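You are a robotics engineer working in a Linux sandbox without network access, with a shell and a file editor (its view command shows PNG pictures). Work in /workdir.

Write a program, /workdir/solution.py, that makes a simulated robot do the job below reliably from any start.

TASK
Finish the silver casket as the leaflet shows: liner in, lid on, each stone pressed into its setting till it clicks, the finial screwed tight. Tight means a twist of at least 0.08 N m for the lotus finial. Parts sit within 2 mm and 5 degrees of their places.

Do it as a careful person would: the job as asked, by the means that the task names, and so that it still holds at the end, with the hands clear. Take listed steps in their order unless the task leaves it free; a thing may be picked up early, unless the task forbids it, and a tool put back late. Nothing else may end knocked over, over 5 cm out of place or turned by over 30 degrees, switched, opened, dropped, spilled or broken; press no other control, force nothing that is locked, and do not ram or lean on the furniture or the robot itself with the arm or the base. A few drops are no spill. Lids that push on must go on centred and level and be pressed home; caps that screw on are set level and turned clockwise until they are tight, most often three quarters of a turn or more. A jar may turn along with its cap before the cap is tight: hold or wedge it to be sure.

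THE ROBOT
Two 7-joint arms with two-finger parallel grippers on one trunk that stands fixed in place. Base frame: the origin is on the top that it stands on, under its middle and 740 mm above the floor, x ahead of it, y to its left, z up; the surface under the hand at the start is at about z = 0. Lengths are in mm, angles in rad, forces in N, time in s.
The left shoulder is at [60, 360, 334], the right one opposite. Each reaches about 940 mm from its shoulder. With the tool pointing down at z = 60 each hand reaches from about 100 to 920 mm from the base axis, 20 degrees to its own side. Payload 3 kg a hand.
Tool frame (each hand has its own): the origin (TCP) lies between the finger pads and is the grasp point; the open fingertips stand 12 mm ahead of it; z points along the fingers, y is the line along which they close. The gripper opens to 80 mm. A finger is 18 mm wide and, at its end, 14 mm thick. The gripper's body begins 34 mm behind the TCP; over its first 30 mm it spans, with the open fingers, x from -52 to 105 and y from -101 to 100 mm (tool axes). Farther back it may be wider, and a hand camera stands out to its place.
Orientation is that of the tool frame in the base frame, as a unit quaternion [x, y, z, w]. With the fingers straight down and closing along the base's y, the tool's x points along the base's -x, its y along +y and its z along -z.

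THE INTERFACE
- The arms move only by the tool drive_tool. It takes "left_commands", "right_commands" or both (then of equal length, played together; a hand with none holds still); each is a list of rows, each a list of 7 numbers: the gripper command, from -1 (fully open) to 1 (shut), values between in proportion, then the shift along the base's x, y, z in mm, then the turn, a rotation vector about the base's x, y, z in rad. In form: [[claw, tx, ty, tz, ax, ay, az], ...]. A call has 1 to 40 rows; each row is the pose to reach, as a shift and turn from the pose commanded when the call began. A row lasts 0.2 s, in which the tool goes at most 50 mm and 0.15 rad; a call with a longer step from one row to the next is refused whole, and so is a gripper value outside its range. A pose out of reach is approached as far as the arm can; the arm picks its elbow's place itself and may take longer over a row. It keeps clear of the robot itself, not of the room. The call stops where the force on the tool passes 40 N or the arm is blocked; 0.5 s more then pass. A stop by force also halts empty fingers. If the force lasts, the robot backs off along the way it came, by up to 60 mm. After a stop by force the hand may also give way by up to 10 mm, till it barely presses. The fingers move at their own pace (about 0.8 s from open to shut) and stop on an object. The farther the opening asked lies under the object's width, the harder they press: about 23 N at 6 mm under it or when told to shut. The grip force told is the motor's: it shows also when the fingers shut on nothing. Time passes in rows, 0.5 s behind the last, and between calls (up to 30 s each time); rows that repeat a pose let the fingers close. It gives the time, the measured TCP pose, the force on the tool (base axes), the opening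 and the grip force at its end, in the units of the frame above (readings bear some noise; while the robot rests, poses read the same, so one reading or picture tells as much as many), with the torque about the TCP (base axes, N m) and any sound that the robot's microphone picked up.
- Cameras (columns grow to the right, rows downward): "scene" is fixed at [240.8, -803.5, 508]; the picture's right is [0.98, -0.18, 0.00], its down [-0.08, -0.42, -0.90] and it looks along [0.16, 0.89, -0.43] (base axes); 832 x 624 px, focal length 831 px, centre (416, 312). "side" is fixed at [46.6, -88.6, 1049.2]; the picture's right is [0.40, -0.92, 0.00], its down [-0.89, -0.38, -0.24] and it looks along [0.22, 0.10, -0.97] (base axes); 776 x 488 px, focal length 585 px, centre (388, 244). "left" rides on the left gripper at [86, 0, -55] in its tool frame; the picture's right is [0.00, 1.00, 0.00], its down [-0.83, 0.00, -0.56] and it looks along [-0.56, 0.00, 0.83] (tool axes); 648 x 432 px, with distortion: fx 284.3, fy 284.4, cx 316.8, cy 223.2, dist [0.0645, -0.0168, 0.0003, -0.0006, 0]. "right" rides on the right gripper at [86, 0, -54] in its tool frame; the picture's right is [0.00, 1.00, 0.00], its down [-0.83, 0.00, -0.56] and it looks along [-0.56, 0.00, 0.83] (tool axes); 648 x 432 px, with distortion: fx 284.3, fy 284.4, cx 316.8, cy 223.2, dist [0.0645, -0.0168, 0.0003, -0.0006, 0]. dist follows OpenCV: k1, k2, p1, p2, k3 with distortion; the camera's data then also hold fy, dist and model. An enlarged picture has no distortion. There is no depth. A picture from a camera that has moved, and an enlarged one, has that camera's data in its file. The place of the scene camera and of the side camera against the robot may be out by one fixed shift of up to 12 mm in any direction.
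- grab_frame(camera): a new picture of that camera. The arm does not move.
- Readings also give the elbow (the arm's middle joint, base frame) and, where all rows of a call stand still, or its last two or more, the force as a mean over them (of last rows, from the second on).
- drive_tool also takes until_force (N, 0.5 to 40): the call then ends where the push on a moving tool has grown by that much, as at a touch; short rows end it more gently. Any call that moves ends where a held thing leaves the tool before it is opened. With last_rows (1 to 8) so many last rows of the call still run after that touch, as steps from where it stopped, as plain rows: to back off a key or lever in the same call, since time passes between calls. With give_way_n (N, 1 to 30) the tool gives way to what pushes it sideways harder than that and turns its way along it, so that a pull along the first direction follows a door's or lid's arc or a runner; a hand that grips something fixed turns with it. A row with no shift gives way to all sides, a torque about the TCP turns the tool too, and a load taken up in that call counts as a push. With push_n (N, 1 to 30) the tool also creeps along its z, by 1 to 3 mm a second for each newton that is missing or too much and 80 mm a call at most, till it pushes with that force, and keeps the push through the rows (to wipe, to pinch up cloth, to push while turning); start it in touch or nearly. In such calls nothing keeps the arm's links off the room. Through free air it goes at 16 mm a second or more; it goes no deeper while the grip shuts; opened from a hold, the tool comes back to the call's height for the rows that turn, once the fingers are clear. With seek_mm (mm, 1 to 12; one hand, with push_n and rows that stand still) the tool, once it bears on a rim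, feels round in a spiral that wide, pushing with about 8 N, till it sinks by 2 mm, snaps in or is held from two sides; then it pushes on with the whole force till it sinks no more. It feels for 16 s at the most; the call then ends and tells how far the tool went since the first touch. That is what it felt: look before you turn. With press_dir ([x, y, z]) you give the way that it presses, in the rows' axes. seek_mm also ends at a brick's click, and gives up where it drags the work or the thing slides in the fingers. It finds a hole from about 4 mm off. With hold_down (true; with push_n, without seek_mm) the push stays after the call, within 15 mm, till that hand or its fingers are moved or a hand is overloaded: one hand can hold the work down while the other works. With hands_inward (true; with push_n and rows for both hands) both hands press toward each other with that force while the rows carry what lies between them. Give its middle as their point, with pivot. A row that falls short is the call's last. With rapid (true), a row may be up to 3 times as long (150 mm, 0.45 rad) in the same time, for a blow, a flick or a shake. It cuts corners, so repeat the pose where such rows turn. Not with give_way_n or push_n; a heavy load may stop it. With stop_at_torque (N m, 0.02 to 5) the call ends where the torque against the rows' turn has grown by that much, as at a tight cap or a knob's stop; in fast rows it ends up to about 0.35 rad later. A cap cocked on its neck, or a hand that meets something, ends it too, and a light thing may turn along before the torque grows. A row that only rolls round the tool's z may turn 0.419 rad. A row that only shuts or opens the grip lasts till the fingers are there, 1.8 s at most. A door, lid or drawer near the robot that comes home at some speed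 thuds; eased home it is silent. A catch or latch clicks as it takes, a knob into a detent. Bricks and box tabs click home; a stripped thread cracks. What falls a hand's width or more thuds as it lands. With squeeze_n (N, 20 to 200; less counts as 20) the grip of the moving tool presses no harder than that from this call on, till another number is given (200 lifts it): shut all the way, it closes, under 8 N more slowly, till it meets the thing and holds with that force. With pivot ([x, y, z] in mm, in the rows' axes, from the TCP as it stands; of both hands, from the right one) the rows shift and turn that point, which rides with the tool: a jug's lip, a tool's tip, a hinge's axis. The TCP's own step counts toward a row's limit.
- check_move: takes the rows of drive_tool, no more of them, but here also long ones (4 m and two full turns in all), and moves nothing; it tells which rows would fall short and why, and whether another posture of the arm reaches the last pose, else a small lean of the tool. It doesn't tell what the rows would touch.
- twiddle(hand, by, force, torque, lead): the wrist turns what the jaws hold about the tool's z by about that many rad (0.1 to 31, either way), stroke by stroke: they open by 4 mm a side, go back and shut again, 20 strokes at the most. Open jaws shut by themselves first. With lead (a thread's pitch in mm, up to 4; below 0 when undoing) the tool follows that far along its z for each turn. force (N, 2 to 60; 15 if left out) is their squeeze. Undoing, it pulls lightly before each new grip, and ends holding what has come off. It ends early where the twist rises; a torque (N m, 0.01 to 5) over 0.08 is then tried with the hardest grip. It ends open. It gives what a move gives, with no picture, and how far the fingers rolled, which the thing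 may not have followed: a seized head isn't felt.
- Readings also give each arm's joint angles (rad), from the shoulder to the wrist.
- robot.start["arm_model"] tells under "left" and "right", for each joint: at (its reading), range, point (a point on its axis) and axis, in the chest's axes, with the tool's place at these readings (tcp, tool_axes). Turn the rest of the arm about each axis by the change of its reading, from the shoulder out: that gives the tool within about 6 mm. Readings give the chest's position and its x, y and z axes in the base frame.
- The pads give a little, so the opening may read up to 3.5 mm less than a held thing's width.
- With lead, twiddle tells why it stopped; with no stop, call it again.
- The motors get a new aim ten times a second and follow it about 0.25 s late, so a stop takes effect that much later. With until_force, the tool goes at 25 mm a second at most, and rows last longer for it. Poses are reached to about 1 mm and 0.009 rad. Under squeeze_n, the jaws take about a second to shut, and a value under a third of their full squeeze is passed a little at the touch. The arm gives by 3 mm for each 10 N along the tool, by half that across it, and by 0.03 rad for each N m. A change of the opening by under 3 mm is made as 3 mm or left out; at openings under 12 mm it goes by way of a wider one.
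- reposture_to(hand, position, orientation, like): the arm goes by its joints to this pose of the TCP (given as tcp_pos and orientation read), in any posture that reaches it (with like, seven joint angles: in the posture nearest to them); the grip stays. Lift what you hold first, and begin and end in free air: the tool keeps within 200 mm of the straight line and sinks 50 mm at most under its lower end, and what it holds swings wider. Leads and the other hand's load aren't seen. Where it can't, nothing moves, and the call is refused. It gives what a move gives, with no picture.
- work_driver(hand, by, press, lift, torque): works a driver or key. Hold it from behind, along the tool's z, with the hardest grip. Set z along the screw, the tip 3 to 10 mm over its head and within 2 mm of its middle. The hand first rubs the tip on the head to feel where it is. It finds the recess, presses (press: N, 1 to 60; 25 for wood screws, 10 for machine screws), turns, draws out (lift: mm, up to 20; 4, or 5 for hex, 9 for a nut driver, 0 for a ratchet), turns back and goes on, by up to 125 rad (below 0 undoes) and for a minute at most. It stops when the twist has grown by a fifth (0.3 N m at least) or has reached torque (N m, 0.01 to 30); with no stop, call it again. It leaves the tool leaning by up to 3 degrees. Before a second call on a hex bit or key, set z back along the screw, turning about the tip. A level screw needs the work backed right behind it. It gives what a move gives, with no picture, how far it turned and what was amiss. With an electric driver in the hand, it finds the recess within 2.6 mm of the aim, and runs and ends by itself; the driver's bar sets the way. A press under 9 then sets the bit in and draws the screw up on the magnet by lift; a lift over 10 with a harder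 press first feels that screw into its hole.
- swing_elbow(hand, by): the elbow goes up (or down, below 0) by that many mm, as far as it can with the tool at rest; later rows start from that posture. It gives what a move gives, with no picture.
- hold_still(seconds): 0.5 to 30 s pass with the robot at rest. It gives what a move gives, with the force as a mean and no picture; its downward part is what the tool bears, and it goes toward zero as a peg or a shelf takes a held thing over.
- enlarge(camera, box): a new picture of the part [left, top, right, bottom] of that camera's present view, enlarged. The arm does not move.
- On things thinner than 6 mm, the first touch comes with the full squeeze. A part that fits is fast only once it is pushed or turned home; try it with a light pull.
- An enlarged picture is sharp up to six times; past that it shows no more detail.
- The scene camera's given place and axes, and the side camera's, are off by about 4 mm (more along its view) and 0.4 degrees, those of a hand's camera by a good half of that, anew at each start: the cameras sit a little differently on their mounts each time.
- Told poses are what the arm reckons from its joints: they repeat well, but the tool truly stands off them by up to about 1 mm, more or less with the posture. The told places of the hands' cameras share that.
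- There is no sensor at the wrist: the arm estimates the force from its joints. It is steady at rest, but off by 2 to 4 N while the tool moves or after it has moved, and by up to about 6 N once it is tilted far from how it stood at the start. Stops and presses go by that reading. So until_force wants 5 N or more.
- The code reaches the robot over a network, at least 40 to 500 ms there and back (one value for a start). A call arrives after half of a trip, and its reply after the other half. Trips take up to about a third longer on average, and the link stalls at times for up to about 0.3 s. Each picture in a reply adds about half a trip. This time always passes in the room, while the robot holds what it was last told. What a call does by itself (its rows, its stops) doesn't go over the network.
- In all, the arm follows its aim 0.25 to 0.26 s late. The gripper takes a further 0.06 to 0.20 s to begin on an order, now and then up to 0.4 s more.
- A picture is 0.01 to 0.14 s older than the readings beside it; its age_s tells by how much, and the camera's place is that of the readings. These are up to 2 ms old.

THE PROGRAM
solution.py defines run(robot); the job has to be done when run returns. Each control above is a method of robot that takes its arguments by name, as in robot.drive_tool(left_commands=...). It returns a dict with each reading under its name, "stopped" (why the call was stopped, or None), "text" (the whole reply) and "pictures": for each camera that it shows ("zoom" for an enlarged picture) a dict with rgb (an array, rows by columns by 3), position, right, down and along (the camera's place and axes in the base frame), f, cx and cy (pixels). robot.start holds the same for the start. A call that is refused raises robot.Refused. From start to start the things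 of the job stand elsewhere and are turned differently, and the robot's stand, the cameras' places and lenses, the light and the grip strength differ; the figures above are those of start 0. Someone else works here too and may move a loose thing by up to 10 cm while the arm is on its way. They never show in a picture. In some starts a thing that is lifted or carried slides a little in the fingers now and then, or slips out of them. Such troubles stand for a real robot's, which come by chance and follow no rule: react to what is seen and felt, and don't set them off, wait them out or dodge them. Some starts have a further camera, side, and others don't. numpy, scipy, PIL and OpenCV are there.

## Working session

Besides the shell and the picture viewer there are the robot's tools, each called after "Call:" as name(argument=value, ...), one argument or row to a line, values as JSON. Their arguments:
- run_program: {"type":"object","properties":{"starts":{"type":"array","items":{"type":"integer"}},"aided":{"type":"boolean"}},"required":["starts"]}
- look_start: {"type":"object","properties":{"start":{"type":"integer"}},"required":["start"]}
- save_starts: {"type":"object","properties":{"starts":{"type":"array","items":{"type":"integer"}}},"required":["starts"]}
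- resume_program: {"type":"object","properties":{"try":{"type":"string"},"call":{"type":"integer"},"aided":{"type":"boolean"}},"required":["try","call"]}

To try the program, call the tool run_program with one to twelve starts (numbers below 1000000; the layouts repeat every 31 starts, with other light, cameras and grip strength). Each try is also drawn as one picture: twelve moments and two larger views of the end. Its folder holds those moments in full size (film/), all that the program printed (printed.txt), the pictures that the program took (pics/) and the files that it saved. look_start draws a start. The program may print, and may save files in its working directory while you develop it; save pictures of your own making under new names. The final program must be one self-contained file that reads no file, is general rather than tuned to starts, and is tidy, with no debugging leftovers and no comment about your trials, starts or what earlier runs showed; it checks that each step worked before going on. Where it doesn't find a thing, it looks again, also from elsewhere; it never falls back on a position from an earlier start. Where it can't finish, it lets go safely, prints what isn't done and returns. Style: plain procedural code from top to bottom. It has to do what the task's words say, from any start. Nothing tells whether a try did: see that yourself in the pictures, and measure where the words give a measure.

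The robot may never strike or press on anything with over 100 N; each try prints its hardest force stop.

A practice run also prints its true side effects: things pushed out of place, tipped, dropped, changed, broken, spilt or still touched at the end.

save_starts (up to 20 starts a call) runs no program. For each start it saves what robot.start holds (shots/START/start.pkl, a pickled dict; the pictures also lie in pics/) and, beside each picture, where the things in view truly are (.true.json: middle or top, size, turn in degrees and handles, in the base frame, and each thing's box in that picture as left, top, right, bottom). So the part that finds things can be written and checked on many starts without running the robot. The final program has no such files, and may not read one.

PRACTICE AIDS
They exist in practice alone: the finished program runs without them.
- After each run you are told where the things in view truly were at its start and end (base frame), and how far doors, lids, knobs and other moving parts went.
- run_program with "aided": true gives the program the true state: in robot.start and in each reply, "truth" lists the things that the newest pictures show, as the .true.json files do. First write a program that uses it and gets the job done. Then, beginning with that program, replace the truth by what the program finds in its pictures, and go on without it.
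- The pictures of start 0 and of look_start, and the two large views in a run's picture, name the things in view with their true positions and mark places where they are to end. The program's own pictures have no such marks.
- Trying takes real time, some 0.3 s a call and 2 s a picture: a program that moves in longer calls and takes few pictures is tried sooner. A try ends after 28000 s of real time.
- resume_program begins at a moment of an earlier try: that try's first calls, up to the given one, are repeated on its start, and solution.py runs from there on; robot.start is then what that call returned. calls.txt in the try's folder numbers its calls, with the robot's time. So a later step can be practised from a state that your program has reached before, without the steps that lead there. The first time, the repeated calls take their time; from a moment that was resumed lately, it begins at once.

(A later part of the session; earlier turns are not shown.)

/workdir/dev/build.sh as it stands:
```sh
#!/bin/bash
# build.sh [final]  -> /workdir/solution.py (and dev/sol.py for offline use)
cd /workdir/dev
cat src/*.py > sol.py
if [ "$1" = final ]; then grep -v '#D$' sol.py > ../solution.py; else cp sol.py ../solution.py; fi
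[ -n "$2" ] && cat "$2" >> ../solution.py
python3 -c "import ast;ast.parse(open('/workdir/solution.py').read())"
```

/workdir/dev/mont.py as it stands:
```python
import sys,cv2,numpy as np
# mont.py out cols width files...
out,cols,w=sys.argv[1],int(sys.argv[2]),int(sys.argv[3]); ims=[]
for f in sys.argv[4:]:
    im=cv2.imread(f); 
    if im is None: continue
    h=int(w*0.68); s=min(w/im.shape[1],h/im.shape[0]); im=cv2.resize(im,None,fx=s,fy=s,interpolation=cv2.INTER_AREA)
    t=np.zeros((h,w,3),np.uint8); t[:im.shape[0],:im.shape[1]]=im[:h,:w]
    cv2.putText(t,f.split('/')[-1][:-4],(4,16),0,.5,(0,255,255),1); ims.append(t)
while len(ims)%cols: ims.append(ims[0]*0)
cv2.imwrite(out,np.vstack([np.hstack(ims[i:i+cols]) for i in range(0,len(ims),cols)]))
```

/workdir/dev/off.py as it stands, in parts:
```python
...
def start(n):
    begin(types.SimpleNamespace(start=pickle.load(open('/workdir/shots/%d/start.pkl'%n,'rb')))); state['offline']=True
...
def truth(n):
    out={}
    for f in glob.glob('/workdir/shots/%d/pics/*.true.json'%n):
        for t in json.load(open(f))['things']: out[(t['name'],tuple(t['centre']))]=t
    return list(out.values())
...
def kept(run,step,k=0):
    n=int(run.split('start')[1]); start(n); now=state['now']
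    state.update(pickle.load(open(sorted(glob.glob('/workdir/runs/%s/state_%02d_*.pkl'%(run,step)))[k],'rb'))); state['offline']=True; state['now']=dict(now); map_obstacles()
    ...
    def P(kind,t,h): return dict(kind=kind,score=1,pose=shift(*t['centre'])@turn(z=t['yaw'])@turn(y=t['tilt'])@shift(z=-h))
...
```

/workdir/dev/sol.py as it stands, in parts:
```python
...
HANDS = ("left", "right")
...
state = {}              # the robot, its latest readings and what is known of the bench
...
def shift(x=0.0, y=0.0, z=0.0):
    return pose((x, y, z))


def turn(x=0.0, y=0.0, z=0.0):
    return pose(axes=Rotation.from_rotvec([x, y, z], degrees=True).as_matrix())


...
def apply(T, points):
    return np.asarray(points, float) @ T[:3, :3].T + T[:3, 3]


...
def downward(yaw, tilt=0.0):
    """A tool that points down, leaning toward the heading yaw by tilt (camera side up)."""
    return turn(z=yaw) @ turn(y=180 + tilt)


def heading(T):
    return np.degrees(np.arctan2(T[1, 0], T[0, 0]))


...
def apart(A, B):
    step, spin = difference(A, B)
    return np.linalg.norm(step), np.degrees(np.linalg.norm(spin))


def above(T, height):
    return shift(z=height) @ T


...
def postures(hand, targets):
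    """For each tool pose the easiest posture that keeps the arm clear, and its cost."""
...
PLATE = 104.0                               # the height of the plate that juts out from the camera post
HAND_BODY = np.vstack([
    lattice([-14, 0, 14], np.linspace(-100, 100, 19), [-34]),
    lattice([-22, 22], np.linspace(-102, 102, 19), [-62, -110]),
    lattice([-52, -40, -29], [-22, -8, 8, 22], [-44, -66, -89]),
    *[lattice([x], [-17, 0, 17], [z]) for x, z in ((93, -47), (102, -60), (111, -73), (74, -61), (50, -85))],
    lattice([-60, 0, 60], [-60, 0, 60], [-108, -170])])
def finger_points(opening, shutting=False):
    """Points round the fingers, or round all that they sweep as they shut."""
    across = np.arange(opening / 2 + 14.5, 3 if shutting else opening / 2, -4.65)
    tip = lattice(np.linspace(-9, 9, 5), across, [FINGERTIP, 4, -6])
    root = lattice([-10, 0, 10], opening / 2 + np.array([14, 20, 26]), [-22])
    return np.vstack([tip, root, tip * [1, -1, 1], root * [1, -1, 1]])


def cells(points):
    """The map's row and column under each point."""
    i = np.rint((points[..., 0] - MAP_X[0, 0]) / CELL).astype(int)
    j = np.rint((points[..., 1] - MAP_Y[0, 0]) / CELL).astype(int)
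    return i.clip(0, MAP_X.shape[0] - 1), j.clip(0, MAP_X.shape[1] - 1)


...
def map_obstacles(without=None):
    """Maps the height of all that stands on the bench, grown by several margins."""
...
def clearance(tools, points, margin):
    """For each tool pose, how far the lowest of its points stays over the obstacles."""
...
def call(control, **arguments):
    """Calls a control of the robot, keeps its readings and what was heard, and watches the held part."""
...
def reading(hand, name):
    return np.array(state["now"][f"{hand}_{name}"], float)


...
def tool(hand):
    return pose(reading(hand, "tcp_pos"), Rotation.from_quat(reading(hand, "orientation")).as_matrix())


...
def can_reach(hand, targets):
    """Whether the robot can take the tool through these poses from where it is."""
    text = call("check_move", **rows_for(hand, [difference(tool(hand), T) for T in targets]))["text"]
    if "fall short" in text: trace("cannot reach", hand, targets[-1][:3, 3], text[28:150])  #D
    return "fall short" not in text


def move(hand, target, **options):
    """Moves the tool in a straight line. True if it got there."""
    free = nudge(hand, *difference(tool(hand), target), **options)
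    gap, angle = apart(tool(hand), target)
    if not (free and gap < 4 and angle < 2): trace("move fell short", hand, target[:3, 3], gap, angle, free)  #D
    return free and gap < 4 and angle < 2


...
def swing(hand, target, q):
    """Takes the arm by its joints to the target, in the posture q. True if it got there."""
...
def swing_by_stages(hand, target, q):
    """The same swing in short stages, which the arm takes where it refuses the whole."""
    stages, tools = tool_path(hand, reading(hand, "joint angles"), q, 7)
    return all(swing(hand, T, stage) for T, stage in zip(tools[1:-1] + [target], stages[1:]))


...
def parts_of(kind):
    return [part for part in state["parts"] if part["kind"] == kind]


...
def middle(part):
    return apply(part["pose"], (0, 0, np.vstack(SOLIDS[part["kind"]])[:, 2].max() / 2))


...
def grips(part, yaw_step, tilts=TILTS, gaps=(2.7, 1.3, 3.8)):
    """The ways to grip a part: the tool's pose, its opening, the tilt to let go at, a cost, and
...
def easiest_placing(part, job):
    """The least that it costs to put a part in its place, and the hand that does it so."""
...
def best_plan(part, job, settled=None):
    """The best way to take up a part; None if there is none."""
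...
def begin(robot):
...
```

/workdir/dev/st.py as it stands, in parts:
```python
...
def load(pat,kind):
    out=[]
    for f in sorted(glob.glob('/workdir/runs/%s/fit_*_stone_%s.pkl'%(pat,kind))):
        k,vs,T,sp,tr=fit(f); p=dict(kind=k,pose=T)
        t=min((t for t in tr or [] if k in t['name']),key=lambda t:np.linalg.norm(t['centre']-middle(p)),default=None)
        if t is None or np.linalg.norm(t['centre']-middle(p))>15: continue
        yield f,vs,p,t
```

```bash
cd /workdir/dev; cat ed.py off.py resume.sh; cat t_why.py; ls ../runs/035_start27/*.pkl | tail -5
```

```text
def sub(f,a,b):
    s=open('/workdir/dev/src/'+f).read(); assert s.count(a)==1,(f,a,s.count(a)); open('/workdir/dev/src/'+f,'w').write(s.replace(a,b))
def redef(f,name,new):
    """replace top-level def name by new text"""
    import re
    s=open('/workdir/dev/src/'+f).read()
    m=re.search(r'^def %s\(.*?(?=^\S|\Z)'%name,s[:],re.S|re.M) if False else None
    i=s.index('\ndef %s('%name)+1 if ('\ndef %s('%name) in s else None
    assert i is not None,(f,name)
    m=re.search(r'\n\n\n(?=\S)|\n*\Z',s[i:]); j=i+m.start()
    new=new.strip('\n')
    out=s[:i]+new+s[j:] if new else s[:i]+s[j:].lstrip('\n')
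    open('/workdir/dev/src/'+f,'w').write(out)
import sol,pickle,time,types,json,glob,os,re,numpy as np,cv2
from sol import *
from vis import sheet
def start(n):
    begin(types.SimpleNamespace(start=pickle.load(open('/workdir/shots/%d/start.pkl'%n,'rb')))); state['offline']=True
def pic(f):
    f=os.path.splitext(f)[0]; c=json.load(open(f+'.json')); c['rgb']=cv2.imread(f+'.png')[:,:,::-1].copy(); return c
def view(f,hand,w):
    state['now']=dict(state['now'],**{hand+'_width':w}); return make_view(hand,pic(f))
def surveyed(n,run='013'):
    start(n); fs=[f for f in sorted(glob.glob('/workdir/runs/%s_start%d/pics/*.png'%(run,n))) if '/000_' not in f and 'zoom' not in f]
    return [view(f,'left' if 'left' in f else 'right',8) for f in fs]
def truth(n):
    out={}
    for f in glob.glob('/workdir/shots/%d/pics/*.true.json'%n):
        for t in json.load(open(f))['things']: out[(t['name'],tuple(t['centre']))]=t
    return list(out.values())
SET=[0,1,3,6,10,11,12,14,19,25,28,30]
K4=np.load('/workdir/dev/k004.npy'); K4T=pose(K4[:3],turn(*K4[3:6])[:3,:3])
def pk(f,hand='right',w=None):
    c=pickle.load(open(f,'rb')); state['now']=dict(state['now'],**{hand+'_width':c['reading'][hand+'_width'] if w is None else w}); return make_view(hand,c)
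def draw(v,P,col=(0,255,0),im=None):
    im=v['rgb'][:,:,::-1].copy() if im is None else im
    for u in project(v,P): cv2.circle(im,(int(round(u[0]*8)),int(round(u[1]*8))),8,col,-1,cv2.LINE_AA,3)
    return im
def scene(n):
    f='/tmp/scene%d.pkl'%n; start(n)
    if not os.path.exists(f):
        vs=surveyed(n); found=read_bench(vs,[]); T=truth(n)
        for p in found:
            if sum(o['kind']==p['kind'] for o in state['parts'])<len(SETTINGS.get(p['kind'],'1')): state['parts'].append(p)
        for p in state['parts']:
            t=min(T,key=lambda t:np.hypot(*(t['centre']-middle(p))[:2]))
            if p['kind'] in STONES and p['kind'] in t['name']: p['pose']=shift(*t['centre'])@turn(z=t['yaw'])@turn(y=t['tilt'])@shift(z=-5)
        pickle.dump((state['parts'],state['ground']),open(f,'wb'))
    state['parts'],state['ground']=pickle.load(open(f,'rb'))
    by=lambda k:[p for p in state['parts'] if p['kind']==k]; casket=by('casket')[0]; lid=by('lid')[0]
    return [dict(kind='liner',host=casket,at=(0,0,16),proud=0,p=by('liner')[0]),dict(kind='lid',host=casket,at=(0,0,46),proud=0,p=lid)]+[dict(kind=k,host=lid,at=(*a,10),proud=1.5,p=p) for k in STONES for a,p in zip(SETTINGS[k],by(k))]+[dict(kind='finial',host=lid,at=(0,0,24),proud=4,p=by('finial')[0])]
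def fit(f):
    kind,vs,T,sp,tr=pickle.load(open(f,'rb'))
    for v in vs: v['log']=np.log(cv2.GaussianBlur(np.asarray(v['rgb'],np.float32),(0,0),.8)+12); v['grain']=np.median(np.linalg.norm(np.diff(v['log'],axis=0),axis=2))
    return kind,vs,T,sp,tr
def kept(run,step,k=0):
    n=int(run.split('start')[1]); start(n); now=state['now']
    state.update(pickle.load(open(sorted(glob.glob('/workdir/runs/%s/state_%02d_*.pkl'%(run,step)))[k],'rb'))); state['offline']=True; state['now']=dict(now); map_obstacles()
def ideal(n):
    """scene from the truth"""
    start(n); T=truth(n); by=lambda k:[t for t in T if t['name'].endswith(k)]
    def P(kind,t,h): return dict(kind=kind,score=1,pose=shift(*t['centre'])@turn(z=t['yaw'])@turn(y=t['tilt'])@shift(z=-h))
    board=[P('board',t,4) for t in by('board')]
    c=by('silver casket'); casket=P('casket',c[0],32) if c else dict(kind='casket',score=1,pose=shift(*CASK[n],0)@turn(z=-90))
    casket['set']=True
    parts=[casket]+board+[P('liner',t,14) for t in by('liner')]+[P('lid',t,16) for t in by('lid') if 'casket' in t['name']]+[P(k,t,5) for k in STONES for t in by(k)]+[P('finial',t,17) for t in by('finial')]
    g=1.75*(MAP_X-600)
    for t in by('leaflet'):
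        o=(MAP_X-t['centre'][0]+1j*(MAP_Y-t['centre'][1]))*np.exp(-1j*np.radians(t['yaw']+90))
        g=np.maximum(g,1.75*(o.real+96+3)-5*np.maximum(np.abs(o.imag)-225,0))
    g=g.clip(0,272)+900*(MAP_X>690)
    g=np.max([g,np.clip(1.4*(np.abs(MAP_Y-casket['pose'][1,3])-450),0,210),robot_heights()],0)
    for t in by('link rest'):
        m=footprint(apply(shift(*t['centre'])@turn(z=t['yaw']),block(t['size'][0]/2+2,t['size'][1]/2+2,1))).astype(np.uint8); g=np.maximum(g,16*m+27*cv2.erode(m,disc(10)))
    state['ground']=g.astype(np.float32); state['parts']=parts
    by=lambda k:[p for p in parts if p['kind']==k]; lid=(by('lid')+[dict(kind='lid',pose=casket['pose']@shift(z=46))])[0]
    return [dict(kind='liner',host=casket,at=(0,0,16),proud=0,p=p) for p in by('liner')]+[dict(kind='lid',host=casket,at=(0,0,46),proud=0,p=p) for p in by('lid')]+[dict(kind=k,host=lid,at=(*a,10),proud=1.5,p=p) for k in STONES for a,p in zip(SETTINGS[k],by(k))]+[dict(kind='finial',host=lid,at=(0,0,24),proud=4,p=p) for p in by('finial')]
CASK={0: (263, 10), 1: (263, 60), 2: (263, 60), 3: (213, 110), 4: (263, 60), 5: (213, 10), 6: (263, 110), 7: (263, 110), 8: (263, 60), 9: (263, 60), 10: (213, 60), 12: (263, 260), 13: (213, 10), 14: (263, 60), 15: (263, 10), 16: (263, 60), 17: (263, 60), 18: (213, 110), 19: (263, 110), 20: (263, 10), 21: (263, 60), 22: (263, 160), 23: (263, 60), 24: (263, 60), 26: (263, 60), 27: (263, 60), 28: (263, 460), 29: (263, 60), 30: (213, 10),11:(263,60),25:(263,160)}
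#!/bin/bash
# resume.sh RUN STEP [extra] -> builds solution.py that resumes at the kept state of that step; prints call number
f=$(ls /workdir/runs/$1/state_$(printf %02d $2)_*.pkl | sort -t_ -k4 -n | ${PICK:-head -1}); t=$(basename $f .pkl | cut -d_ -f3)
cat > /tmp/res.py <<F

def run(robot):
    import pickle
    state.clear(); state.update(pickle.load(open("$f", "rb")), robot=robot, now=robot.start)
    if "left_tcp_pos" not in robot.start: call("hold_still", seconds=0.5)
    map_obstacles()
    try:
        resumed()
    except Stuck as reason:
        print("Not done:", reason)
    withdraw()
def resumed(): assemble()
F
[ -n "$3" ] && cat $3 >> /tmp/res.py
/workdir/dev/build.sh dev /tmp/res.py
echo "time $t"; grep -n "" /workdir/runs/$1/calls.txt | python3 -c "
import sys,re
t=$t; L=[l for l in sys.stdin]
for l in L:
    m=re.search(r'(\d+\.\d+) s',l)
    if m and abs(float(m.group(1))-t)<.6: print(l[:110].rstrip())"
from off import *
import sys,collections
def why(n,kind,xy):
    jobs=ideal(n)
    for j in jobs:
        if j['kind']==kind and np.hypot(*(middle(j['p'])[:2]-xy))<5: break
        j['p']['pose']=seat(j)
    map_obstacles(without=j['p']); G=list(grips(j['p'],7.5))+list(off_centre_grips(j['p'])); tl=[g['tool'] for g in G]
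    b=clearance(tl,HAND_BODY,2); f=np.array([clearance([g['tool']],finger_points(g['opening'],True),2)[0] for g in G])
    ok=(b>2.5)&(f>.3)
    print(n,kind,show(j['p']['pose']),len(G),'body ok',(b>2.5).sum(),'fing ok',(f>.3).sum(),'both',ok.sum(),'best body',b[f>.3].max() if (f>.3).any() else None)
    print([(p['kind'],middle(p)[:2]) for p in state['parts'] if np.linalg.norm(middle(p)-middle(j['p']))<170 and p['pose'][2,3]<12])
    idx=np.flatnonzero(ok) if ok.any() else np.argsort(-np.where(f>.3,b,-999))[:6]
    for i in idx[::max(1,len(idx)//8)]:
        T=tl[i]; P=apply(T,HAND_BODY); w=(P[:,2]-state['heights'][2][cells(P)]).argmin()
        print('    yaw',round((heading(T)+180)%360),'tilt',round(np.degrees(np.arcsin(T[2,0]))),'open',round(G[i]['opening']),'b',round(b[i]),HAND_BODY[w],P[w],[postures(h,[T,shift(z=HOVER[kind])@T])[1] for h in HANDS])
    h=state['heights'][2]; im=cv2.applyColorMap((np.sqrt(h/150).clip(0,1)*255).astype(np.uint8),cv2.COLORMAP_TURBO)
    i,k=cells(middle(j['p'])); m=footprint(corners(j['p'])); im[m]=255
    return cv2.resize(im[max(i-100,0):i+100,k-100:k+100][::-1,::-1],(400,400),interpolation=0)
if __name__=='__main__':
    ims=[why(*a) for a in [(27,'garnet',(85,5)),(30,'turquoise',(92,14))]]
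    cv2.imwrite('../v/a.png',np.hstack(ims))
../runs/035_start27/state_03_373.90.pkl
../runs/035_start27/state_04_509.10.pkl
../runs/035_start27/state_05_646.10.pkl
../runs/035_start27/state_06_737.90.pkl
../runs/035_start27/state_07_820.40.pkl
```

```bash
cd /workdir; cat dev/x4.py | head -60; ls runs/035_start27/pics | tail -8; grep -n "another posture" -r runs/035_start28/*.txt | head -3 | cut -c1-400; head -5 runs/035_start28/calls.txt
```

```text
def run(robot):
    s=robot.start; print({k:s[k] for k in s if k.startswith("right_") or k.startswith("left_j") or k.startswith("left_tcp")}); print(s.get("text","")[:300])
    for d in ((0,0,10),(0,0,60),(20,0,0),(-20,0,0),(0,-20,0),(0,-60,60),(233,-605,360)):
        print(d, robot.check_move(right_commands=[[1,*d,0,0,0]])["text"][:260])
    for d in ((0,0,20),(0,-20,0),(0,-20,20)):
        r=robot.drive_tool(right_commands=[[1,*d,0,0,0]]); print(d,r["right_tcp_pos"],r["stopped"],r["text"][:330])
628_zoom.json
628_zoom.png
661_zoom.json
661_zoom.png
665_zoom.json
665_zoom.png
667_zoom.json
667_zoom.png
runs/035_start28/trace.txt:19:[124] cannot reach left [202.4  459.28 111.8 ] row 1 (row 1: the arm would meet the robot's body; short by 26.0 mm and 0.0 rad; another posture of the arm reaches the la
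runs/035_start28/trace.txt:137:[644] cannot reach left [323.2  427.04  89.8 ] row 1 (row 1: the arm would meet the robot's body; short by 10.0 mm and 0.0 rad; another posture of the arm reaches the la
runs/035_start28/trace.txt:141:[656] cannot reach left [326.28 409.93  89.7 ] row 1 (row 1: the arm would meet the robot's body; short by 11.0 mm and 0.0 rad; another posture of the arm reaches the la
1 1.1 s drive_tool
2 3.2 s drive_tool
3 4.5 s drive_tool
4 6.5 s drive_tool
5 7.5 s drive_tool
```

```bash
cd /workdir/dev; cat > _a.py <<'E'
from off import *
kept('035_start27',7)
p=max([p for p in parts_of('garnet') if not p.get('set')],key=lambda p:-abs(middle(p)[0]-85))
lid=parts_of('lid')[0]
job=dict(kind='garnet',host=lid,at=state['steps'][0][2],proud=1.5,detours=0)
job['ease'],job['setter']=easiest_placing(p,job)
for xy in ((86,4),(84.86,4.55),(84,4),(83,4),(82,4)):
    p['pose']=shift(*xy,-.62)@turn(z=-125.7)
    map_obstacles(without=p)
    G=list(grips(p,7.5,np.arange(-37, 57, 1.5), (1.3,2.7, 3.8, 5.6))); tl=[g['tool'] for g in G]
    b=clearance(tl,HAND_BODY,2); f=np.array([clearance([g['tool']],finger_points(g['opening'],True),2)[0] for g in G])
    ok=(b>2.5)&(f>.3)
    up=clearance(shift(z=22.5)@np.array(tl),HAND_BODY,2)
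    print(xy,len(G),'body ok',(b>2.5).sum(),'fing ok',(f>.3).sum(),'both',ok.sum(),'up',(ok&(up>0)).sum(),'best body',b[f>.3].max())
    idx=np.flatnonzero(ok) if ok.any() else np.argsort(-np.where(f>.3,b,-999))[:6]
    for i in idx[::max(1,len(idx)//8)]:
        T=tl[i]; P=apply(T,HAND_BODY); hh=state['heights'][2][cells(P)]; hh=hh*~((hh==PLATE)&(P[:,0]>56)&(P[:,2]<70)); w=(P[:,2]-hh).argmin()
        print('    yaw',round((heading(T)+180)%360),'tilt',round(np.degrees(np.arcsin(T[2,0]))),'open',round(G[i]['opening']),'b',round(b[i]),'up',round(up[i]),HAND_BODY[w],P[w],[postures(h,[T,shift(z=45)@T])[1] for h in HANDS])
    o=best_plan(p,job); print('  plan',o and (o['hand'],o['cost']))
E
python3 _a.py; python3 mont.py ../v/a.png 3 500 ../runs/035_start27/pics/{661,665,667}_zoom.png ../runs/035_start27/film/*11*.png; ls ../runs/035_start27/film
```

```text
(86, 4) 3888 body ok 162 fing ok 1452 both 48 up 36 best body 4.935290580124956
    yaw 0 tilt 35 open 22 b 3 up 26 [ 93. -17. -47.] [ 38.41 -13.   107.17] [array([0.57, 0.61]), array([0.54, 0.56])]
    yaw 15 tilt 35 open 22 b 3 up 26 [ 93. -17. -47.] [ 44.43 -24.74 107.17] [array([0.85, 0.91]), array([0.34, 0.36])]
    yaw 30 tilt 35 open 22 b 3 up 26 [ 93.   0. -47.] [ 44.79 -19.79 107.17] [array([1.2 , 1.29]), array([0.2 , 0.22])]
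    yaw 45 tilt 35 open 22 b 3 up 26 [ 93.   0. -47.] [ 52.35 -29.65 107.17] [array([1.62, 1.7 ]), array([0.12, 0.13])]
    yaw 60 tilt 35 open 22 b 3 up -30 [ 93.  17. -47.] [ 47.48 -28.71 107.17] [array([2.22, 2.2 ]), array([0.07, 0.08])]
    yaw 315 tilt 35 open 22 b 3 up -30 [ 93. -17. -47.] [ 40.33  25.63 107.17] [array([0.13, 0.15]), array([1.56, 1.61])]
    yaw 330 tilt 35 open 22 b 3 up 26 [ 93. -17. -47.] [ 36.29  13.07 107.17] [array([0.22, 0.24]), array([1.15, 1.21])]
    yaw 345 tilt 35 open 22 b 3 up 26 [ 93. -17. -47.] [ 35.64  -0.1  107.17] [array([0.36, 0.39]), array([0.81, 0.85])]
  plan ('right', 8.946406568781043)
(84.86, 4.55) 3888 body ok 164 fing ok 1349 both 46 up 33 best body 4.935290580124956
    yaw 0 tilt 35 open 22 b 3 up 26 [ 93. -17. -47.] [ 37.27 -12.45 107.17] [array([0.58, 0.62]), array([0.54, 0.57])]
    yaw 8 tilt 38 open 22 b 5 up 27 [ 74. -17. -61.] [ 68.85 -14.7  108.94] [array([0.68, 0.73]), array([0.4 , 0.42])]
    yaw 22 tilt 36 open 22 b 4 up 27 [ 74. -17. -61.] [ 71.78 -19.27 108.37] [array([1.02, 1.1 ]), array([0.25, 0.27])]
    yaw 38 tilt 35 open 22 b 3 up 26 [ 93.   0. -47.] [ 47.11 -24.42 107.17] [array([1.41, 1.5 ]), array([0.16, 0.17])]
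    yaw 45 tilt 38 open 22 b 5 up 27 [ 74.   0. -61.] [ 71.86  -8.45 108.94] [array([1.65, 1.77]), array([0.1 , 0.11])]
    yaw 60 tilt 38 open 22 b 5 up -31 [ 74.  17. -61.] [ 60.94  -2.87 108.94] [array([2.29, 2.32]), array([0.06, 0.07])]
    yaw 315 tilt 38 open 22 b 5 up -31 [ 74. -17. -61.] [ 59.84   5.53 108.94] [array([0.12, 0.13]), array([1.59, 1.66])]
    yaw 330 tilt 36 open 22 b 4 up 27 [ 74. -17. -61.] [ 58.     0.43 108.37] [array([0.21, 0.23]), array([1.15, 1.21])]
    yaw 345 tilt 35 open 22 b 3 up 26 [ 93. -17. -47.] [ 34.5    0.45 107.17] [array([0.37, 0.39]), array([0.81, 0.85])]
    yaw 352 tilt 38 open 22 b 5 up 27 [ 74. -17. -61.] [ 64.41  -9.9  108.94] [array([0.43, 0.46]), array([0.64, 0.68])]
  plan ('right', 9.004735770195692)
(84, 4) 3888 body ok 167 fing ok 1253 both 44 up 33 best body 4.935290580124956
    yaw 0 tilt 35 open 22 b 3 up 26 [ 93. -17. -47.] [ 36.41 -13.   107.17] [array([0.58, 0.62]), array([0.54, 0.57])]
    yaw 8 tilt 38 open 22 b 5 up 27 [ 74. -17. -61.] [ 67.99 -15.25 108.94] [array([0.68, 0.73]), array([0.41, 0.43])]
    yaw 22 tilt 36 open 22 b 4 up 27 [ 74. -17. -61.] [ 70.92 -19.82 108.37] [array([1.02, 1.1 ]), array([0.25, 0.27])]
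    yaw 38 tilt 35 open 22 b 3 up 26 [ 93.   0. -47.] [ 46.25 -24.97 107.17] [array([1.41, 1.5 ]), array([0.16, 0.17])]
    yaw 45 tilt 38 open 22 b 5 up 27 [ 74.   0. -61.] [ 71.    -9.   108.94] [array([1.65, 1.76]), array([0.11, 0.12])]
    yaw 308 tilt 38 open 22 b 5 up -31 [ 74. -17. -61.] [ 59.32   8.24 108.94] [array([0.09, 0.1 ]), array([1.87, 1.92])]
    yaw 322 tilt 36 open 22 b 4 up -31 [ 74. -17. -61.] [ 56.83   3.42 108.37] [array([0.16, 0.18]), array([1.36, 1.43])]
    yaw 338 tilt 35 open 22 b 3 up 26 [ 93. -17. -47.] [ 33.53   6.5  107.17] [array([0.29, 0.31]), array([0.98, 1.03])]
    yaw 345 tilt 38 open 22 b 5 up 27 [ 74. -17. -61.] [ 61.84  -7.66 108.94] [array([0.34, 0.36]), array([0.8 , 0.84])]
  plan ('right', 9.046203901091951)
(83, 4) 3888 body ok 169 fing ok 1150 both 39 up 31 best body 4.935290580124956
    yaw 0 tilt 35 open 22 b 3 up 26 [ 93. -17. -47.] [ 35.41 -13.   107.17] [array([0.58, 0.62]), array([0.54, 0.57])]
    yaw 8 tilt 36 open 22 b 4 up 27 [ 74. -17. -61.] [ 64.2  -15.62 108.37] [array([0.7 , 0.75]), array([0.42, 0.44])]
    yaw 15 tilt 38 open 22 b 5 up 27 [ 74. -17. -61.] [ 69.64 -17.18 108.94] [array([0.84, 0.91]), array([0.32, 0.34])]
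    yaw 30 tilt 35 open 22 b 3 up 26 [ 93.   0. -47.] [ 41.79 -19.79 107.17] [array([1.21, 1.3 ]), array([0.21, 0.22])]
    yaw 38 tilt 36 open 22 b 4 up 27 [ 74.   0. -61.] [ 66.18  -8.91 108.37] [array([1.42, 1.52]), array([0.15, 0.16])]
    yaw 45 tilt 38 open 22 b 5 up 27 [ 74.   0. -61.] [ 70.    -9.   108.94] [array([1.66, 1.77]), array([0.11, 0.12])]
    yaw 322 tilt 35 open 22 b 3 up -30 [ 93. -17. -47.] [ 34.9   19.48 107.17] [array([0.18, 0.19]), array([1.36, 1.42])]
    yaw 330 tilt 36 open 22 b 4 up 27 [ 74. -17. -61.] [ 56.14  -0.12 108.37] [array([0.21, 0.23]), array([1.16, 1.23])]
    yaw 338 tilt 38 open 22 b 5 up 27 [ 74. -17. -61.] [ 59.51  -4.67 108.94] [array([0.26, 0.28]), array([0.97, 1.03])]
    yaw 352 tilt 35 open 22 b 3 up 26 [ 93. -17. -47.] [ 33.6   -6.64 107.17] [array([0.47, 0.5 ]), array([0.67, 0.71])]
  plan ('right', 9.076874603062302)
(82, 4) 3888 body ok 173 fing ok 1072 both 33 up 28 best body 4.935290580124956
    yaw 0 tilt 35 open 22 b 3 up 26 [ 93. -17. -47.] [ 34.41 -13.   107.17] [array([0.58, 0.62]), array([0.55, 0.58])]
    yaw 8 tilt 36 open 22 b 4 up 27 [ 74. -17. -61.] [ 63.2  -15.62 108.37] [array([0.7 , 0.75]), array([0.42, 0.45])]
    yaw 15 tilt 38 open 22 b 5 up 27 [ 74. -17. -61.] [ 68.64 -17.18 108.94] [array([0.84, 0.91]), array([0.32, 0.34])]
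    yaw 30 tilt 35 open 22 b 3 up 26 [ 93.   0. -47.] [ 40.79 -19.79 107.17] [array([1.22, 1.31]), array([0.21, 0.22])]
    yaw 38 tilt 36 open 22 b 4 up 27 [ 74.   0. -61.] [ 65.18  -8.91 108.37] [array([1.42, 1.52]), array([0.15, 0.16])]
    yaw 322 tilt 38 open 22 b 5 up -31 [ 74. -17. -61.] [ 57.06   1.71 108.94] [array([0.16, 0.17]), array([1.37, 1.45])]
    yaw 338 tilt 35 open 22 b 3 up 26 [ 93. -17. -47.] [ 31.53   6.5  107.17] [array([0.29, 0.31]), array([0.98, 1.04])]
    yaw 345 tilt 36 open 22 b 4 up 27 [ 74. -17. -61.] [ 57.12  -6.93 108.37] [array([0.36, 0.38]), array([0.81, 0.86])]
    yaw 352 tilt 38 open 22 b 5 up 27 [ 74. -17. -61.] [ 61.55 -10.45 108.94] [array([0.44, 0.47]), array([0.65, 0.69])]
  plan ('right', 9.155701519795548)
00_0s.png
01_38s.png
02_77s.png
03_118s.png
04_155s.png
05_218s.png
06_272s.png
07_378s.png
08_467s.png
09_641s.png
10_750s.png
11_843s.png
```

```bash
cd /workdir/dev; cat > _a.py <<'E'
from off import *
kept('035_start27',7)
p=max([p for p in parts_of('garnet') if not p.get('set')],key=lambda p:-abs(middle(p)[0]-85))
lid=parts_of('lid')[0]
job=dict(kind='garnet',host=lid,at=state['steps'][0][2],proud=1.5,detours=0)
job['ease'],job['setter']=easiest_placing(p,job)
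for lx,ly in ((0,0),(.58,0),(-.58,0),(0,.58),(0,-.58)):
  for z in (-.62,0,-1):
    p['pose']=shift(84.91,4.55,z)@turn(lx,ly,0)@turn(z=-125.7)
    o=best_plan(p,job,'right'); print(lx,ly,z,'  plan',o and (o['hand'],o['cost'],round(heading(o['tool'])+180),np.degrees(np.arcsin(o['tool'][2,0])),o['opening']))
E
python3 _a.py
```

```text
0 0 -0.62   plan ('right', 10.004600623065016, 4, 36.49999999999998, 21.97498741926615)
0 0 0   plan ('right', 7.155078472854847, 360, 40.00000000000001, 21.99983550696912)
0 0 -1   plan None
0.58 0 -0.62   plan None
0.58 0 0   plan ('right', 7.203655959336751, 360, 40.00000000000001, 22.06299392252649)
0.58 0 -1   plan None
-0.58 0 -0.62   plan None
-0.58 0 0   plan ('right', 7.203377698833985, 360, 40.00000000000001, 22.06299392252649)
-0.58 0 -1   plan None
0 0.58 -0.62   plan None
0 0.58 0   plan ('right', 7.155089748338931, 360, 40.00000000000001, 21.99983550696912)
0 0.58 -1   plan None
0 -0.58 -0.62   plan None
0 -0.58 0   plan ('right', 7.155277320052878, 360, 40.00000000000001, 21.99983550696912)
0 -0.58 -1   plan None
```

View /workdir/v/a.png

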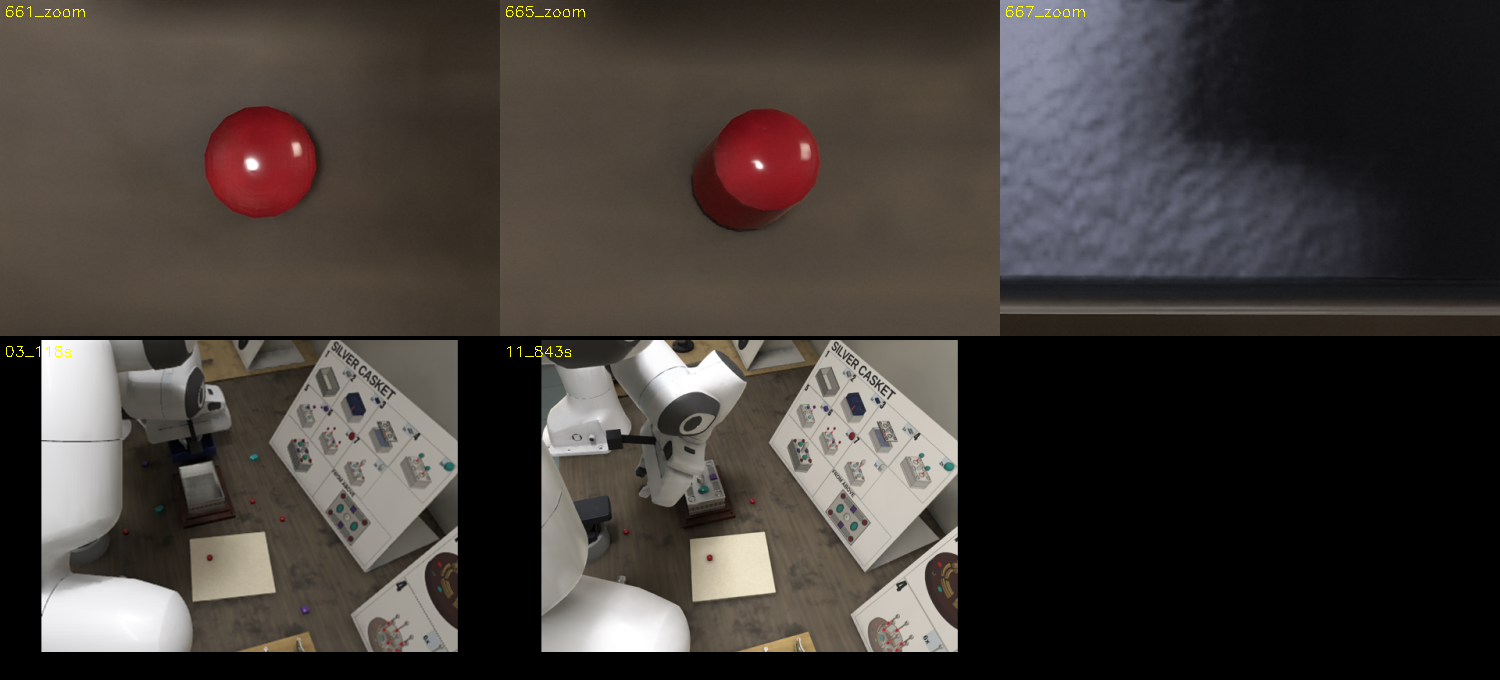

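```bash
cd /workdir/dev; cat > _a.py <<'E'
from off import *
kept('035_start27',7)
p=max([p for p in parts_of('garnet') if not p.get('set')],key=lambda p:-abs(middle(p)[0]-85))
for z in (0,-1):
    p['pose']=shift(84.91,4.55,z)@turn(z=-125.7)
    map_obstacles(without=p)
    G=list(grips(p,360,np.arange(29, 50, 1.5), (1.3,2.7, 3.8, 5.6)))
    for g in G:
        T=g['tool']; P=apply(T,HAND_BODY); hh=state['heights'][2][cells(P)]; hh=hh*~((hh==PLATE)&(P[:,0]>56)&(P[:,2]<70)); w=(P[:,2]-hh).argmin()
        F=apply(T,finger_points(22,True)); fh=state['heights'][2][cells(F)]; fh=fh*~((fh==PLATE)&(F[:,0]>56)&(F[:,2]<70)); v=(F[:,2]-fh).argmin()
        print(z,'tilt',round(np.degrees(np.arcsin(T[2,0])),1),T[:3,3],'b %.1f'%(P[w,2]-hh[w]),HAND_BODY[w],P[w],'f %.1f'%(F[v,2]-fh[v]),F[v])
E
python3 _a.py | awk 'NR%2==1' | head -60
```

```text
0 tilt 29.0 [85.1   4.55 15.87] b -1.9 [ 93. -17. -47.] [ 26.55 -12.45 102.06] f 1.0 [87.15 30.05  1.01]
0 tilt 32.0 [85.82  4.55 15.93] b 1.1 [ 93. -17. -47.] [ 31.86 -12.45 105.07] f 1.0 [87.09 30.05  0.98]
0 tilt 35.0 [86.55  4.55 15.95] b 3.8 [ 93. -17. -47.] [ 37.32 -12.45 107.79] f 1.0 [87.04 30.05  0.96]
0 tilt 38.0 [87.28  4.55 15.93] b 5.6 [ 74. -17. -61.] [ 66.52 -12.45 109.56] f 0.9 [86.98 30.05  0.93]
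0 tilt 41.0 [88.01  4.55 15.87] b 6.5 [ 74. -17. -61.] [ 72.19 -12.45 110.45] f 0.9 [86.93 30.05  0.91]
0 tilt 44.0 [88.75  4.55 15.77] b 10.2 [ 93. -17. -47.] [ 54.5  -12.45 114.18] f 0.9 [86.89 30.05  0.88]
0 tilt 47.0 [89.49  4.55 15.63] b 7.6 [-52. -22. -44.] [157.14 -17.45   7.6 ] f 0.9 [86.85 30.05  0.86]
-1 tilt 29.0 [85.1   4.55 14.87] b -2.9 [ 93. -17. -47.] [ 26.55 -12.45 101.06] f 0.0 [87.15 30.05  0.01]
-1 tilt 32.0 [85.82  4.55 14.93] b 0.1 [ 93. -17. -47.] [ 31.86 -12.45 104.07] f -0.0 [87.09 30.05 -0.02]
-1 tilt 35.0 [86.55  4.55 14.95] b 2.8 [ 93. -17. -47.] [ 37.32 -12.45 106.79] f -0.0 [87.04 30.05 -0.04]
-1 tilt 38.0 [87.28  4.55 14.93] b 4.6 [ 74. -17. -61.] [ 66.52 -12.45 108.56] f -0.1 [86.98 30.05 -0.07]
-1 tilt 41.0 [88.01  4.55 14.87] b 5.5 [ 74. -17. -61.] [ 72.19 -12.45 109.45] f -0.1 [86.93 30.05 -0.09]
-1 tilt 44.0 [88.75  4.55 14.77] b 9.2 [ 93. -17. -47.] [ 54.5  -12.45 113.18] f -0.1 [86.89 30.05 -0.12]
-1 tilt 47.0 [89.49  4.55 14.63] b 6.6 [-52. -22. -44.] [157.14 -17.45   6.6 ] f -0.1 [86.85 30.05 -0.14]
```

```bash
cd /workdir/dev; python3 - <<'E'
from off import *
for n in range(31):
    T=truth(n); far=[t for t in T if 150<t['centre'][0]<480 and 250<t['centre'][1]<620]
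    print(n,[(t['name'][-8:],t['centre'][:2]) for t in far])
E
```

```text
0 [('et liner', [398.0, 268.0])]
1 [('sket lid', [261.0, 318.0])]
2 [('sket lid', [376.0, 370.0])]
3 [('et liner', [270.0, 268.0]), ('sket lid', [311.0, 413.0])]
4 [('sket lid', [361.0, 348.0])]
5 [('sket lid', [280.0, 299.0])]
6 [('et liner', [254.0, 347.0]), ('sket lid', [405.0, 389.0]), ('urquoise', [405.0, 256.0])]
7 [('sket lid', [267.0, 350.0])]
8 [('et liner', [347.0, 276.0]), ('sket lid', [186.0, 365.0])]
9 [('sket lid', [306.0, 289.0])]
10 [('sket lid', [240.0, 392.0]), ('and file', [259.0, 584.0])]
11 [('sket lid', [332.0, 293.0])]
12 [('et liner', [373.0, 397.0]), ('urquoise', [396.0, 257.0]), ('amethyst', [267.0, 383.0]), ('d garnet', [374.0, 305.0])]
13 []
14 [('sket lid', [347.0, 342.0])]
15 []
16 [('sket lid', [347.0, 329.0])]
17 [('sket lid', [198.0, 275.0])]
18 [('sket lid', [231.0, 372.0]), ('amethyst', [176.0, 280.0])]
19 [('sket lid', [214.0, 372.0])]
20 [('sket lid', [401.0, 262.0])]
21 [('sket lid', [386.0, 377.0])]
22 [('et liner', [227.0, 329.0]), ('s finial', [391.0, 313.0])]
23 [('sket lid', [235.0, 357.0])]
24 []
25 [('sket lid', [322.0, 333.0]), ('urquoise', [213.0, 290.0])]
26 [('sket lid', [250.0, 366.0])]
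27 [('sket lid', [197.0, 355.0])]
28 [('et liner', [425.0, 551.0]), ('urquoise', [252.0, 335.0]), ('amethyst', [383.0, 427.0]), ('d garnet', [454.0, 464.0]), ('d garnet', [417.0, 454.0]), ('d garnet', [167.0, 518.0]), ('r casket', [263.0, 460.0])]
29 [('sket lid', [333.0, 319.0]), ('and file', [309.0, 584.0])]
30 [('sket lid', [207.0, 346.0])]
```

```bash
cd /workdir/dev; cat > x5.py <<'E'

def run(robot):
    begin(robot)
    hand = "left"
    home = shift(430, 400, 200) @ downward(0)
    qh = postures(hand, [home])[0][0]
    print(swing(hand, home, qh))
    for tilt in (0, -10, -20):
        for yaw in range(0, 360, 30):
            T = shift(236, 417, 72) @ downward(yaw, tilt)
            mine, cost = postures(hand, [T])
            try:
                call("reposture_to", hand=hand, position=T[:3, 3].tolist(), orientation=Rotation.from_matrix(T[:3, :3]).as_quat().tolist())
            except robot.Refused as r:
                print(tilt, yaw, "refused", str(r)[:60], mine[0], cost)
                continue
            print(tilt, yaw, reading(hand, "joint angles"), round(apart(tool(hand), T)[0], 1), "up", can_reach(hand, [above(T, 20)]), can_reach(hand, [above(T, 40)]), "mine", mine[0], cost)
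            move(hand, shift(120, 30, 40) @ T)
            if not swing(hand, home, qh) and not swing_by_stages(hand, home, qh):
                print("stuck")
E
./build.sh dev x5.py
```

```text
(no output)
```

Call:
run_program(
  starts=[24],
  aided=true,
)

```text
start 24: the program ran to its end; ended at 159 s after 97 calls; force stops 0; side effects: none; picture: runs/036_start24/film.png
truly, at the start (base frame, mm): velvet liner middle [126.0, 75.0, 14.0], turned -172.0 degrees; casket lid middle [339.0, 240.0, 16.0], turned -178.0 degrees; oval turquoise middle [203.0, 206.0, 6.0], turned -6.0 degrees; oval turquoise middle [354.0, 27.0, 6.0], turned 112.0 degrees; square amethyst middle [390.0, -60.0, 5.0], turned -173.0 degrees; square amethyst middle [187.0, -230.0, 5.0], turned 91.0 degrees; round garnet middle [350.0, 161.0, 5.0], turned 176.0 degrees; round garnet middle [240.0, 186.0, 5.0], turned 158.0 degrees; round garnet middle [125.0, -22.0, 5.0], turned 144.0 degrees; round garnet middle [354.0, -262.0, 5.0], turned 7.0 degrees; lotus finial middle [391.0, -175.0, 11.0], turned -20.0 degrees; leaflet middle [547.0, 3.0, 133.0], turned -86.0 degrees; silver casket middle [263.0, 60.0, 32.0], turned -90.0 degrees
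truly, at the end (base frame, mm): velvet liner middle [126.0, 75.0, 14.0], turned -172.0 degrees; casket lid middle [339.0, 240.0, 16.0], turned -178.0 degrees; oval turquoise middle [203.0, 206.0, 6.0], turned -6.0 degrees; oval turquoise middle [354.0, 27.0, 6.0], turned 112.0 degrees; square amethyst middle [390.0, -60.0, 5.0], turned -173.0 degrees; square amethyst middle [187.0, -230.0, 5.0], turned 91.0 degrees; round garnet middle [350.0, 161.0, 5.0], turned 176.0 degrees; round garnet middle [240.0, 186.0, 5.0], turned 158.0 degrees; round garnet middle [125.0, -22.0, 5.0], turned 144.0 degrees; lotus finial middle [391.0, -175.0, 11.0], turned -20.0 degrees; leaflet middle [547.0, 3.0, 133.0], turned -86.0 degrees; hand file middle [309.0, 584.0, 8.0], turned 8.0 degrees; leaflet middle [594.0, 730.0, 133.0], turned -90.0 degrees; silver casket middle [263.0, 60.0, 32.0], turned -90.0 degrees
.04  2.97 -0.08  1.34  0.24] [inf]
-10 60 refused it found no way there; nothing moved [ 1.23  0.15 -1.53  2.94 -2.79 -0.08 -2.73] [12.46]
-10 90 refused it found no way there; nothing moved [ 1.16  0.27 -1.52  2.94 -2.45 -0.17 -2.6 ] [9.75]
-10 120 refused it found no way there; nothing moved [-0.22  0.16  0.37  2.88  2.4  -0.29 -0.16] [8.01]
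-10 150 [-0.69  0.24  0.72  2.82  2.45 -0.37  0.18] 0.6 up True True mine [-0.49  0.22  0.5   2.8   2.56 -0.35  0.05] [8.39]
-10 180 [-0.95  0.31  0.88  2.79  2.48 -0.41  0.57] 0.4 up True True mine [-0.82  0.28  0.72  2.77  2.6  -0.39  0.43] [8.88]
-10 210 [ 0.49  0.36 -1.04  2.8  -2.38 -0.45 -0.76] 0.4 up True True mine [ 0.27  0.29 -0.78  2.76 -2.59 -0.4  -0.52] [8.92]
-10 240 [ 0.17  0.27 -0.83  2.82 -2.4  -0.4  -0.33] 0.7 up True True mine [-0.08  0.23 -0.54  2.79 -2.58 -0.36 -0.12] [8.51]
-10 270 refused it found no way there; nothing moved [-0.36  0.18 -0.39  2.86 -2.44 -0.3   0.13] [8.02]
-10 300 refused it found no way there; nothing moved [-0.38 -1.66  0.14  2.97  0.33  1.41 -1.55] [inf]
-10 330 refused it found no way there; nothing moved [-0.33 -1.66  0.12  2.97  0.27  1.37 -0.96] [inf]
-20 0 refused it found no way there; nothing moved [ 0.08 -1.66  0.31  2.97  0.36  1.33 -0.18] [inf]
-20 30 refused it found no way there; nothing moved [-0.6  -1.66 -0.24  2.97 -0.27  1.3   0.11] [inf]
-20 60 refused it found no way there; nothing moved [-0.48 -1.66 -0.35  2.97 -0.6   1.38  0.85] [inf]
-20 90 refused it found no way there; nothing moved [ 0.11 -1.66 -0.16  2.97 -0.5   1.48  1.76] [inf]
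-20 120 refused it found no way there; nothing moved [ 0.19  0.28  0.08  2.82  2.41 -0.4  -0.05] [8.11]
-20 150 [-0.46  0.37  0.56  2.72  2.45 -0.54  0.25] 0.4 up True True mine [-0.99 -0.63  1.43  2.97  0.91  0.7   2.01] [inf]
-20 180 [ 0.56  0.51 -0.9   2.65 -2.62 -0.57 -0.84] 0.4 up True False mine [-0.17 -0.28 -0.15  2.97 -0.26  0.59 -3.21] [inf]
-20 210 [ 0.17  0.43 -0.67  2.64 -2.63 -0.58 -0.47] 0.9 up False False mine [-0.26 -0.28 -0.11  2.97  0.04  0.59 -3.02] [inf]
-20 240 [-0.02  0.39 -0.67  2.72 -2.43 -0.56 -0.33] 0.5 up True False mine [-0.37 -0.36 -0.05  2.97  0.34  0.59 -2.82] [inf]
-20 270 [-0.58  0.29 -0.3   2.81 -2.37 -0.44 -0.06] 0.4 up True True mine [-0.56  0.29 -0.31  2.81 -2.36 -0.45 -0.07] [8.46]
-20 300 refused it found no way there; nothing moved [ 1.52 -0.29 -2.56  2.9  -2.45 -0.23  0.35] [12.57]
-20 330 refused it found no way there; nothing moved [-0.21 -1.66  0.31  2.97  0.6   1.39 -1.  ] [inf]
```

```bash
cd /workdir; head -16 runs/036_start24/printed.txt | cut -c1-200; cat runs/036_start24/trace.txt | cut -c1-200 | grep -v swivel | head -20; python3 -c "
import pickle,numpy as np
s=pickle.load(open('shots/28/start.pkl','rb')); print(np.array(s['arm_model']['left']['range']))"
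```

```text
True
0 0 refused it found no way there; nothing moved [-1.04  0.14  0.95  2.89  2.57 -0.21 -2.67] [8.93]
0 30 refused it found no way there; nothing moved [-1.02  0.13  0.93  2.89  2.59 -0.21 -2.17] [8.96]
0 60 [-1.24  0.16  1.23  2.93  2.35 -0.22 -1.33] 0.7 up False False mine [-1.02  0.13  0.93  2.89  2.59 -0.21 -1.65] [8.96]
0 90 refused it found no way there; nothing moved [-1.02  0.13  0.93  2.89  2.59 -0.21 -1.12] [8.96]
0 120 refused it found no way there; nothing moved [-1.02  0.13  0.93  2.89  2.59 -0.21 -0.6 ] [8.96]
0 150 [-1.24  0.15  1.22  2.93  2.37 -0.21  0.22] 0.2 up True False mine [-1.02  0.13  0.93  2.89  2.59 -0.21 -0.07] [8.96]
0 180 [-1.24  0.15  1.22  2.93  2.37 -0.21  0.74] 0.4 up True False mine [ 0.39  0.13 -0.93  2.89 -2.59 -0.21 -1.08] [8.96]
0 210 [-1.2   0.15  1.17  2.92  2.42 -0.21  1.2 ] 0.5 up True False mine [ 0.39  0.13 -0.93  2.89 -2.59 -0.21 -0.55] [8.96]
0 240 [-1.06  0.13  0.98  2.89  2.55 -0.2   1.55] 0.4 up True False mine [ 0.39  0.13 -0.93  2.89 -2.59 -0.21 -0.03] [8.96]
0 270 refused it found no way there; nothing moved [ 0.4   0.13 -0.93  2.89 -2.59 -0.21  0.5 ] [8.96]
0 300 refused it found no way there; nothing moved [ 0.4   0.14 -0.94  2.89 -2.58 -0.21  1.01] [8.95]
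0 330 [-1.36  0.19  1.38  2.97  2.2  -0.23 -2.72] 0.5 up False False mine [ 0.54  0.15 -1.13  2.91 -2.44 -0.21  1.35] [8.94]
-10 0 refused it found no way there; nothing moved [-0.3  -1.66  0.06  2.97  0.12  1.34 -0.35] [inf]
-10 30 refused it found no way there; nothing moved [-0.33 -1.66 -0.04  2.97 -0.08  1.34  0.24] [inf]
-10 60 refused it found no way there; nothing moved [ 1.23  0.15 -1.53  2.94 -2.79 -0.08 -2.73] [12.46]
[6] cannot reach left [236. 417.  92.] row 1 (row 1: the arm would meet the robot's body; short by 6.0 mm and 0.0 rad; no clear posture reaches the last pose fro
[6] cannot reach left [236. 417. 112.] row 1 (row 1: the arm would meet the robot's body; short by 25.0 mm and 0.0 rad; another posture of the arm reaches the la
[16] cannot reach left [236. 417. 112.] row 1 (row 1: the arm would meet the robot's body; short by 25.0 mm and 0.0 rad; another posture of the arm reaches the la
[25] cannot reach left [236. 417. 112.] row 1 (row 1: the arm would meet the robot's body; short by 26.0 mm and 0.0 rad; another posture of the arm reaches the la
[35] cannot reach left [236. 417. 112.] row 1 (row 1: the arm would meet the robot's body; short by 24.0 mm and 0.0 rad; another posture of the arm reaches the la
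[44] cannot reach left [236. 417. 112.] row 1 (row 1: the arm would meet the robot's body; short by 20.0 mm and 0.0 rad; another posture of the arm reaches the la
[55] cannot reach left [236. 417.  92.] row 1 (row 1: the arm would meet the robot's body; short by 10.0 mm and 0.0 rad; no clear posture reaches the last pose fr
[55] cannot reach left [236. 417. 112.] row 1 (row 1: the arm would meet the robot's body; short by 29.0 mm and 0.0 rad; another posture of the arm reaches the la
[68] move fell short left [356. 447. 112.] 19.09 0.22 True
[79] move fell short left [356. 447. 112.] 37.61 0.23 True
[90] move fell short left [356. 447. 112.] 38.72 0.45 True
[100] move fell short left [356. 447. 112.] 20.4 0.52 True
[112] move fell short left [356. 447. 112.] 80.44 0.1 True
[121] cannot reach left [236. 417. 112.] row 1 (row 1: joint 5, 6 at its end (1 is at the shoulder); short by 22.0 mm and 0.0 rad; no clear posture reaches the las
[122] move fell short left [356. 447. 112.] 110.19 0.38 True
[131] cannot reach left [236. 417.  92.] row 1 (row 1: joint 5, 6 at its end (1 is at the shoulder); short by 5.0 mm and 0.0 rad; no clear posture reaches the last
[131] cannot reach left [236. 417. 112.] row 1 (row 1: joint 5, 6 at its end (1 is at the shoulder); short by 25.0 mm and 0.0 rad; no clear posture reaches the las
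[133] move fell short left [356. 447. 112.] 113.72 0.28 True
[141] cannot reach left [236. 417. 112.] row 1 (row 1: joint 5, 6 at its end (1 is at the shoulder); short by 7.0 mm and 0.0 rad; no clear posture reaches the last
[143] move fell short left [356. 447. 112.] 87.64 0.07 True
[[-2.86234  2.86234]
 [-1.72788  1.72788]
 [-2.86234  2.86234]
 [ 0.10472  3.03687]
 [-2.86234  2.86234]
 [-0.57596  3.12414]
 [-3.64774  2.07694]]
```

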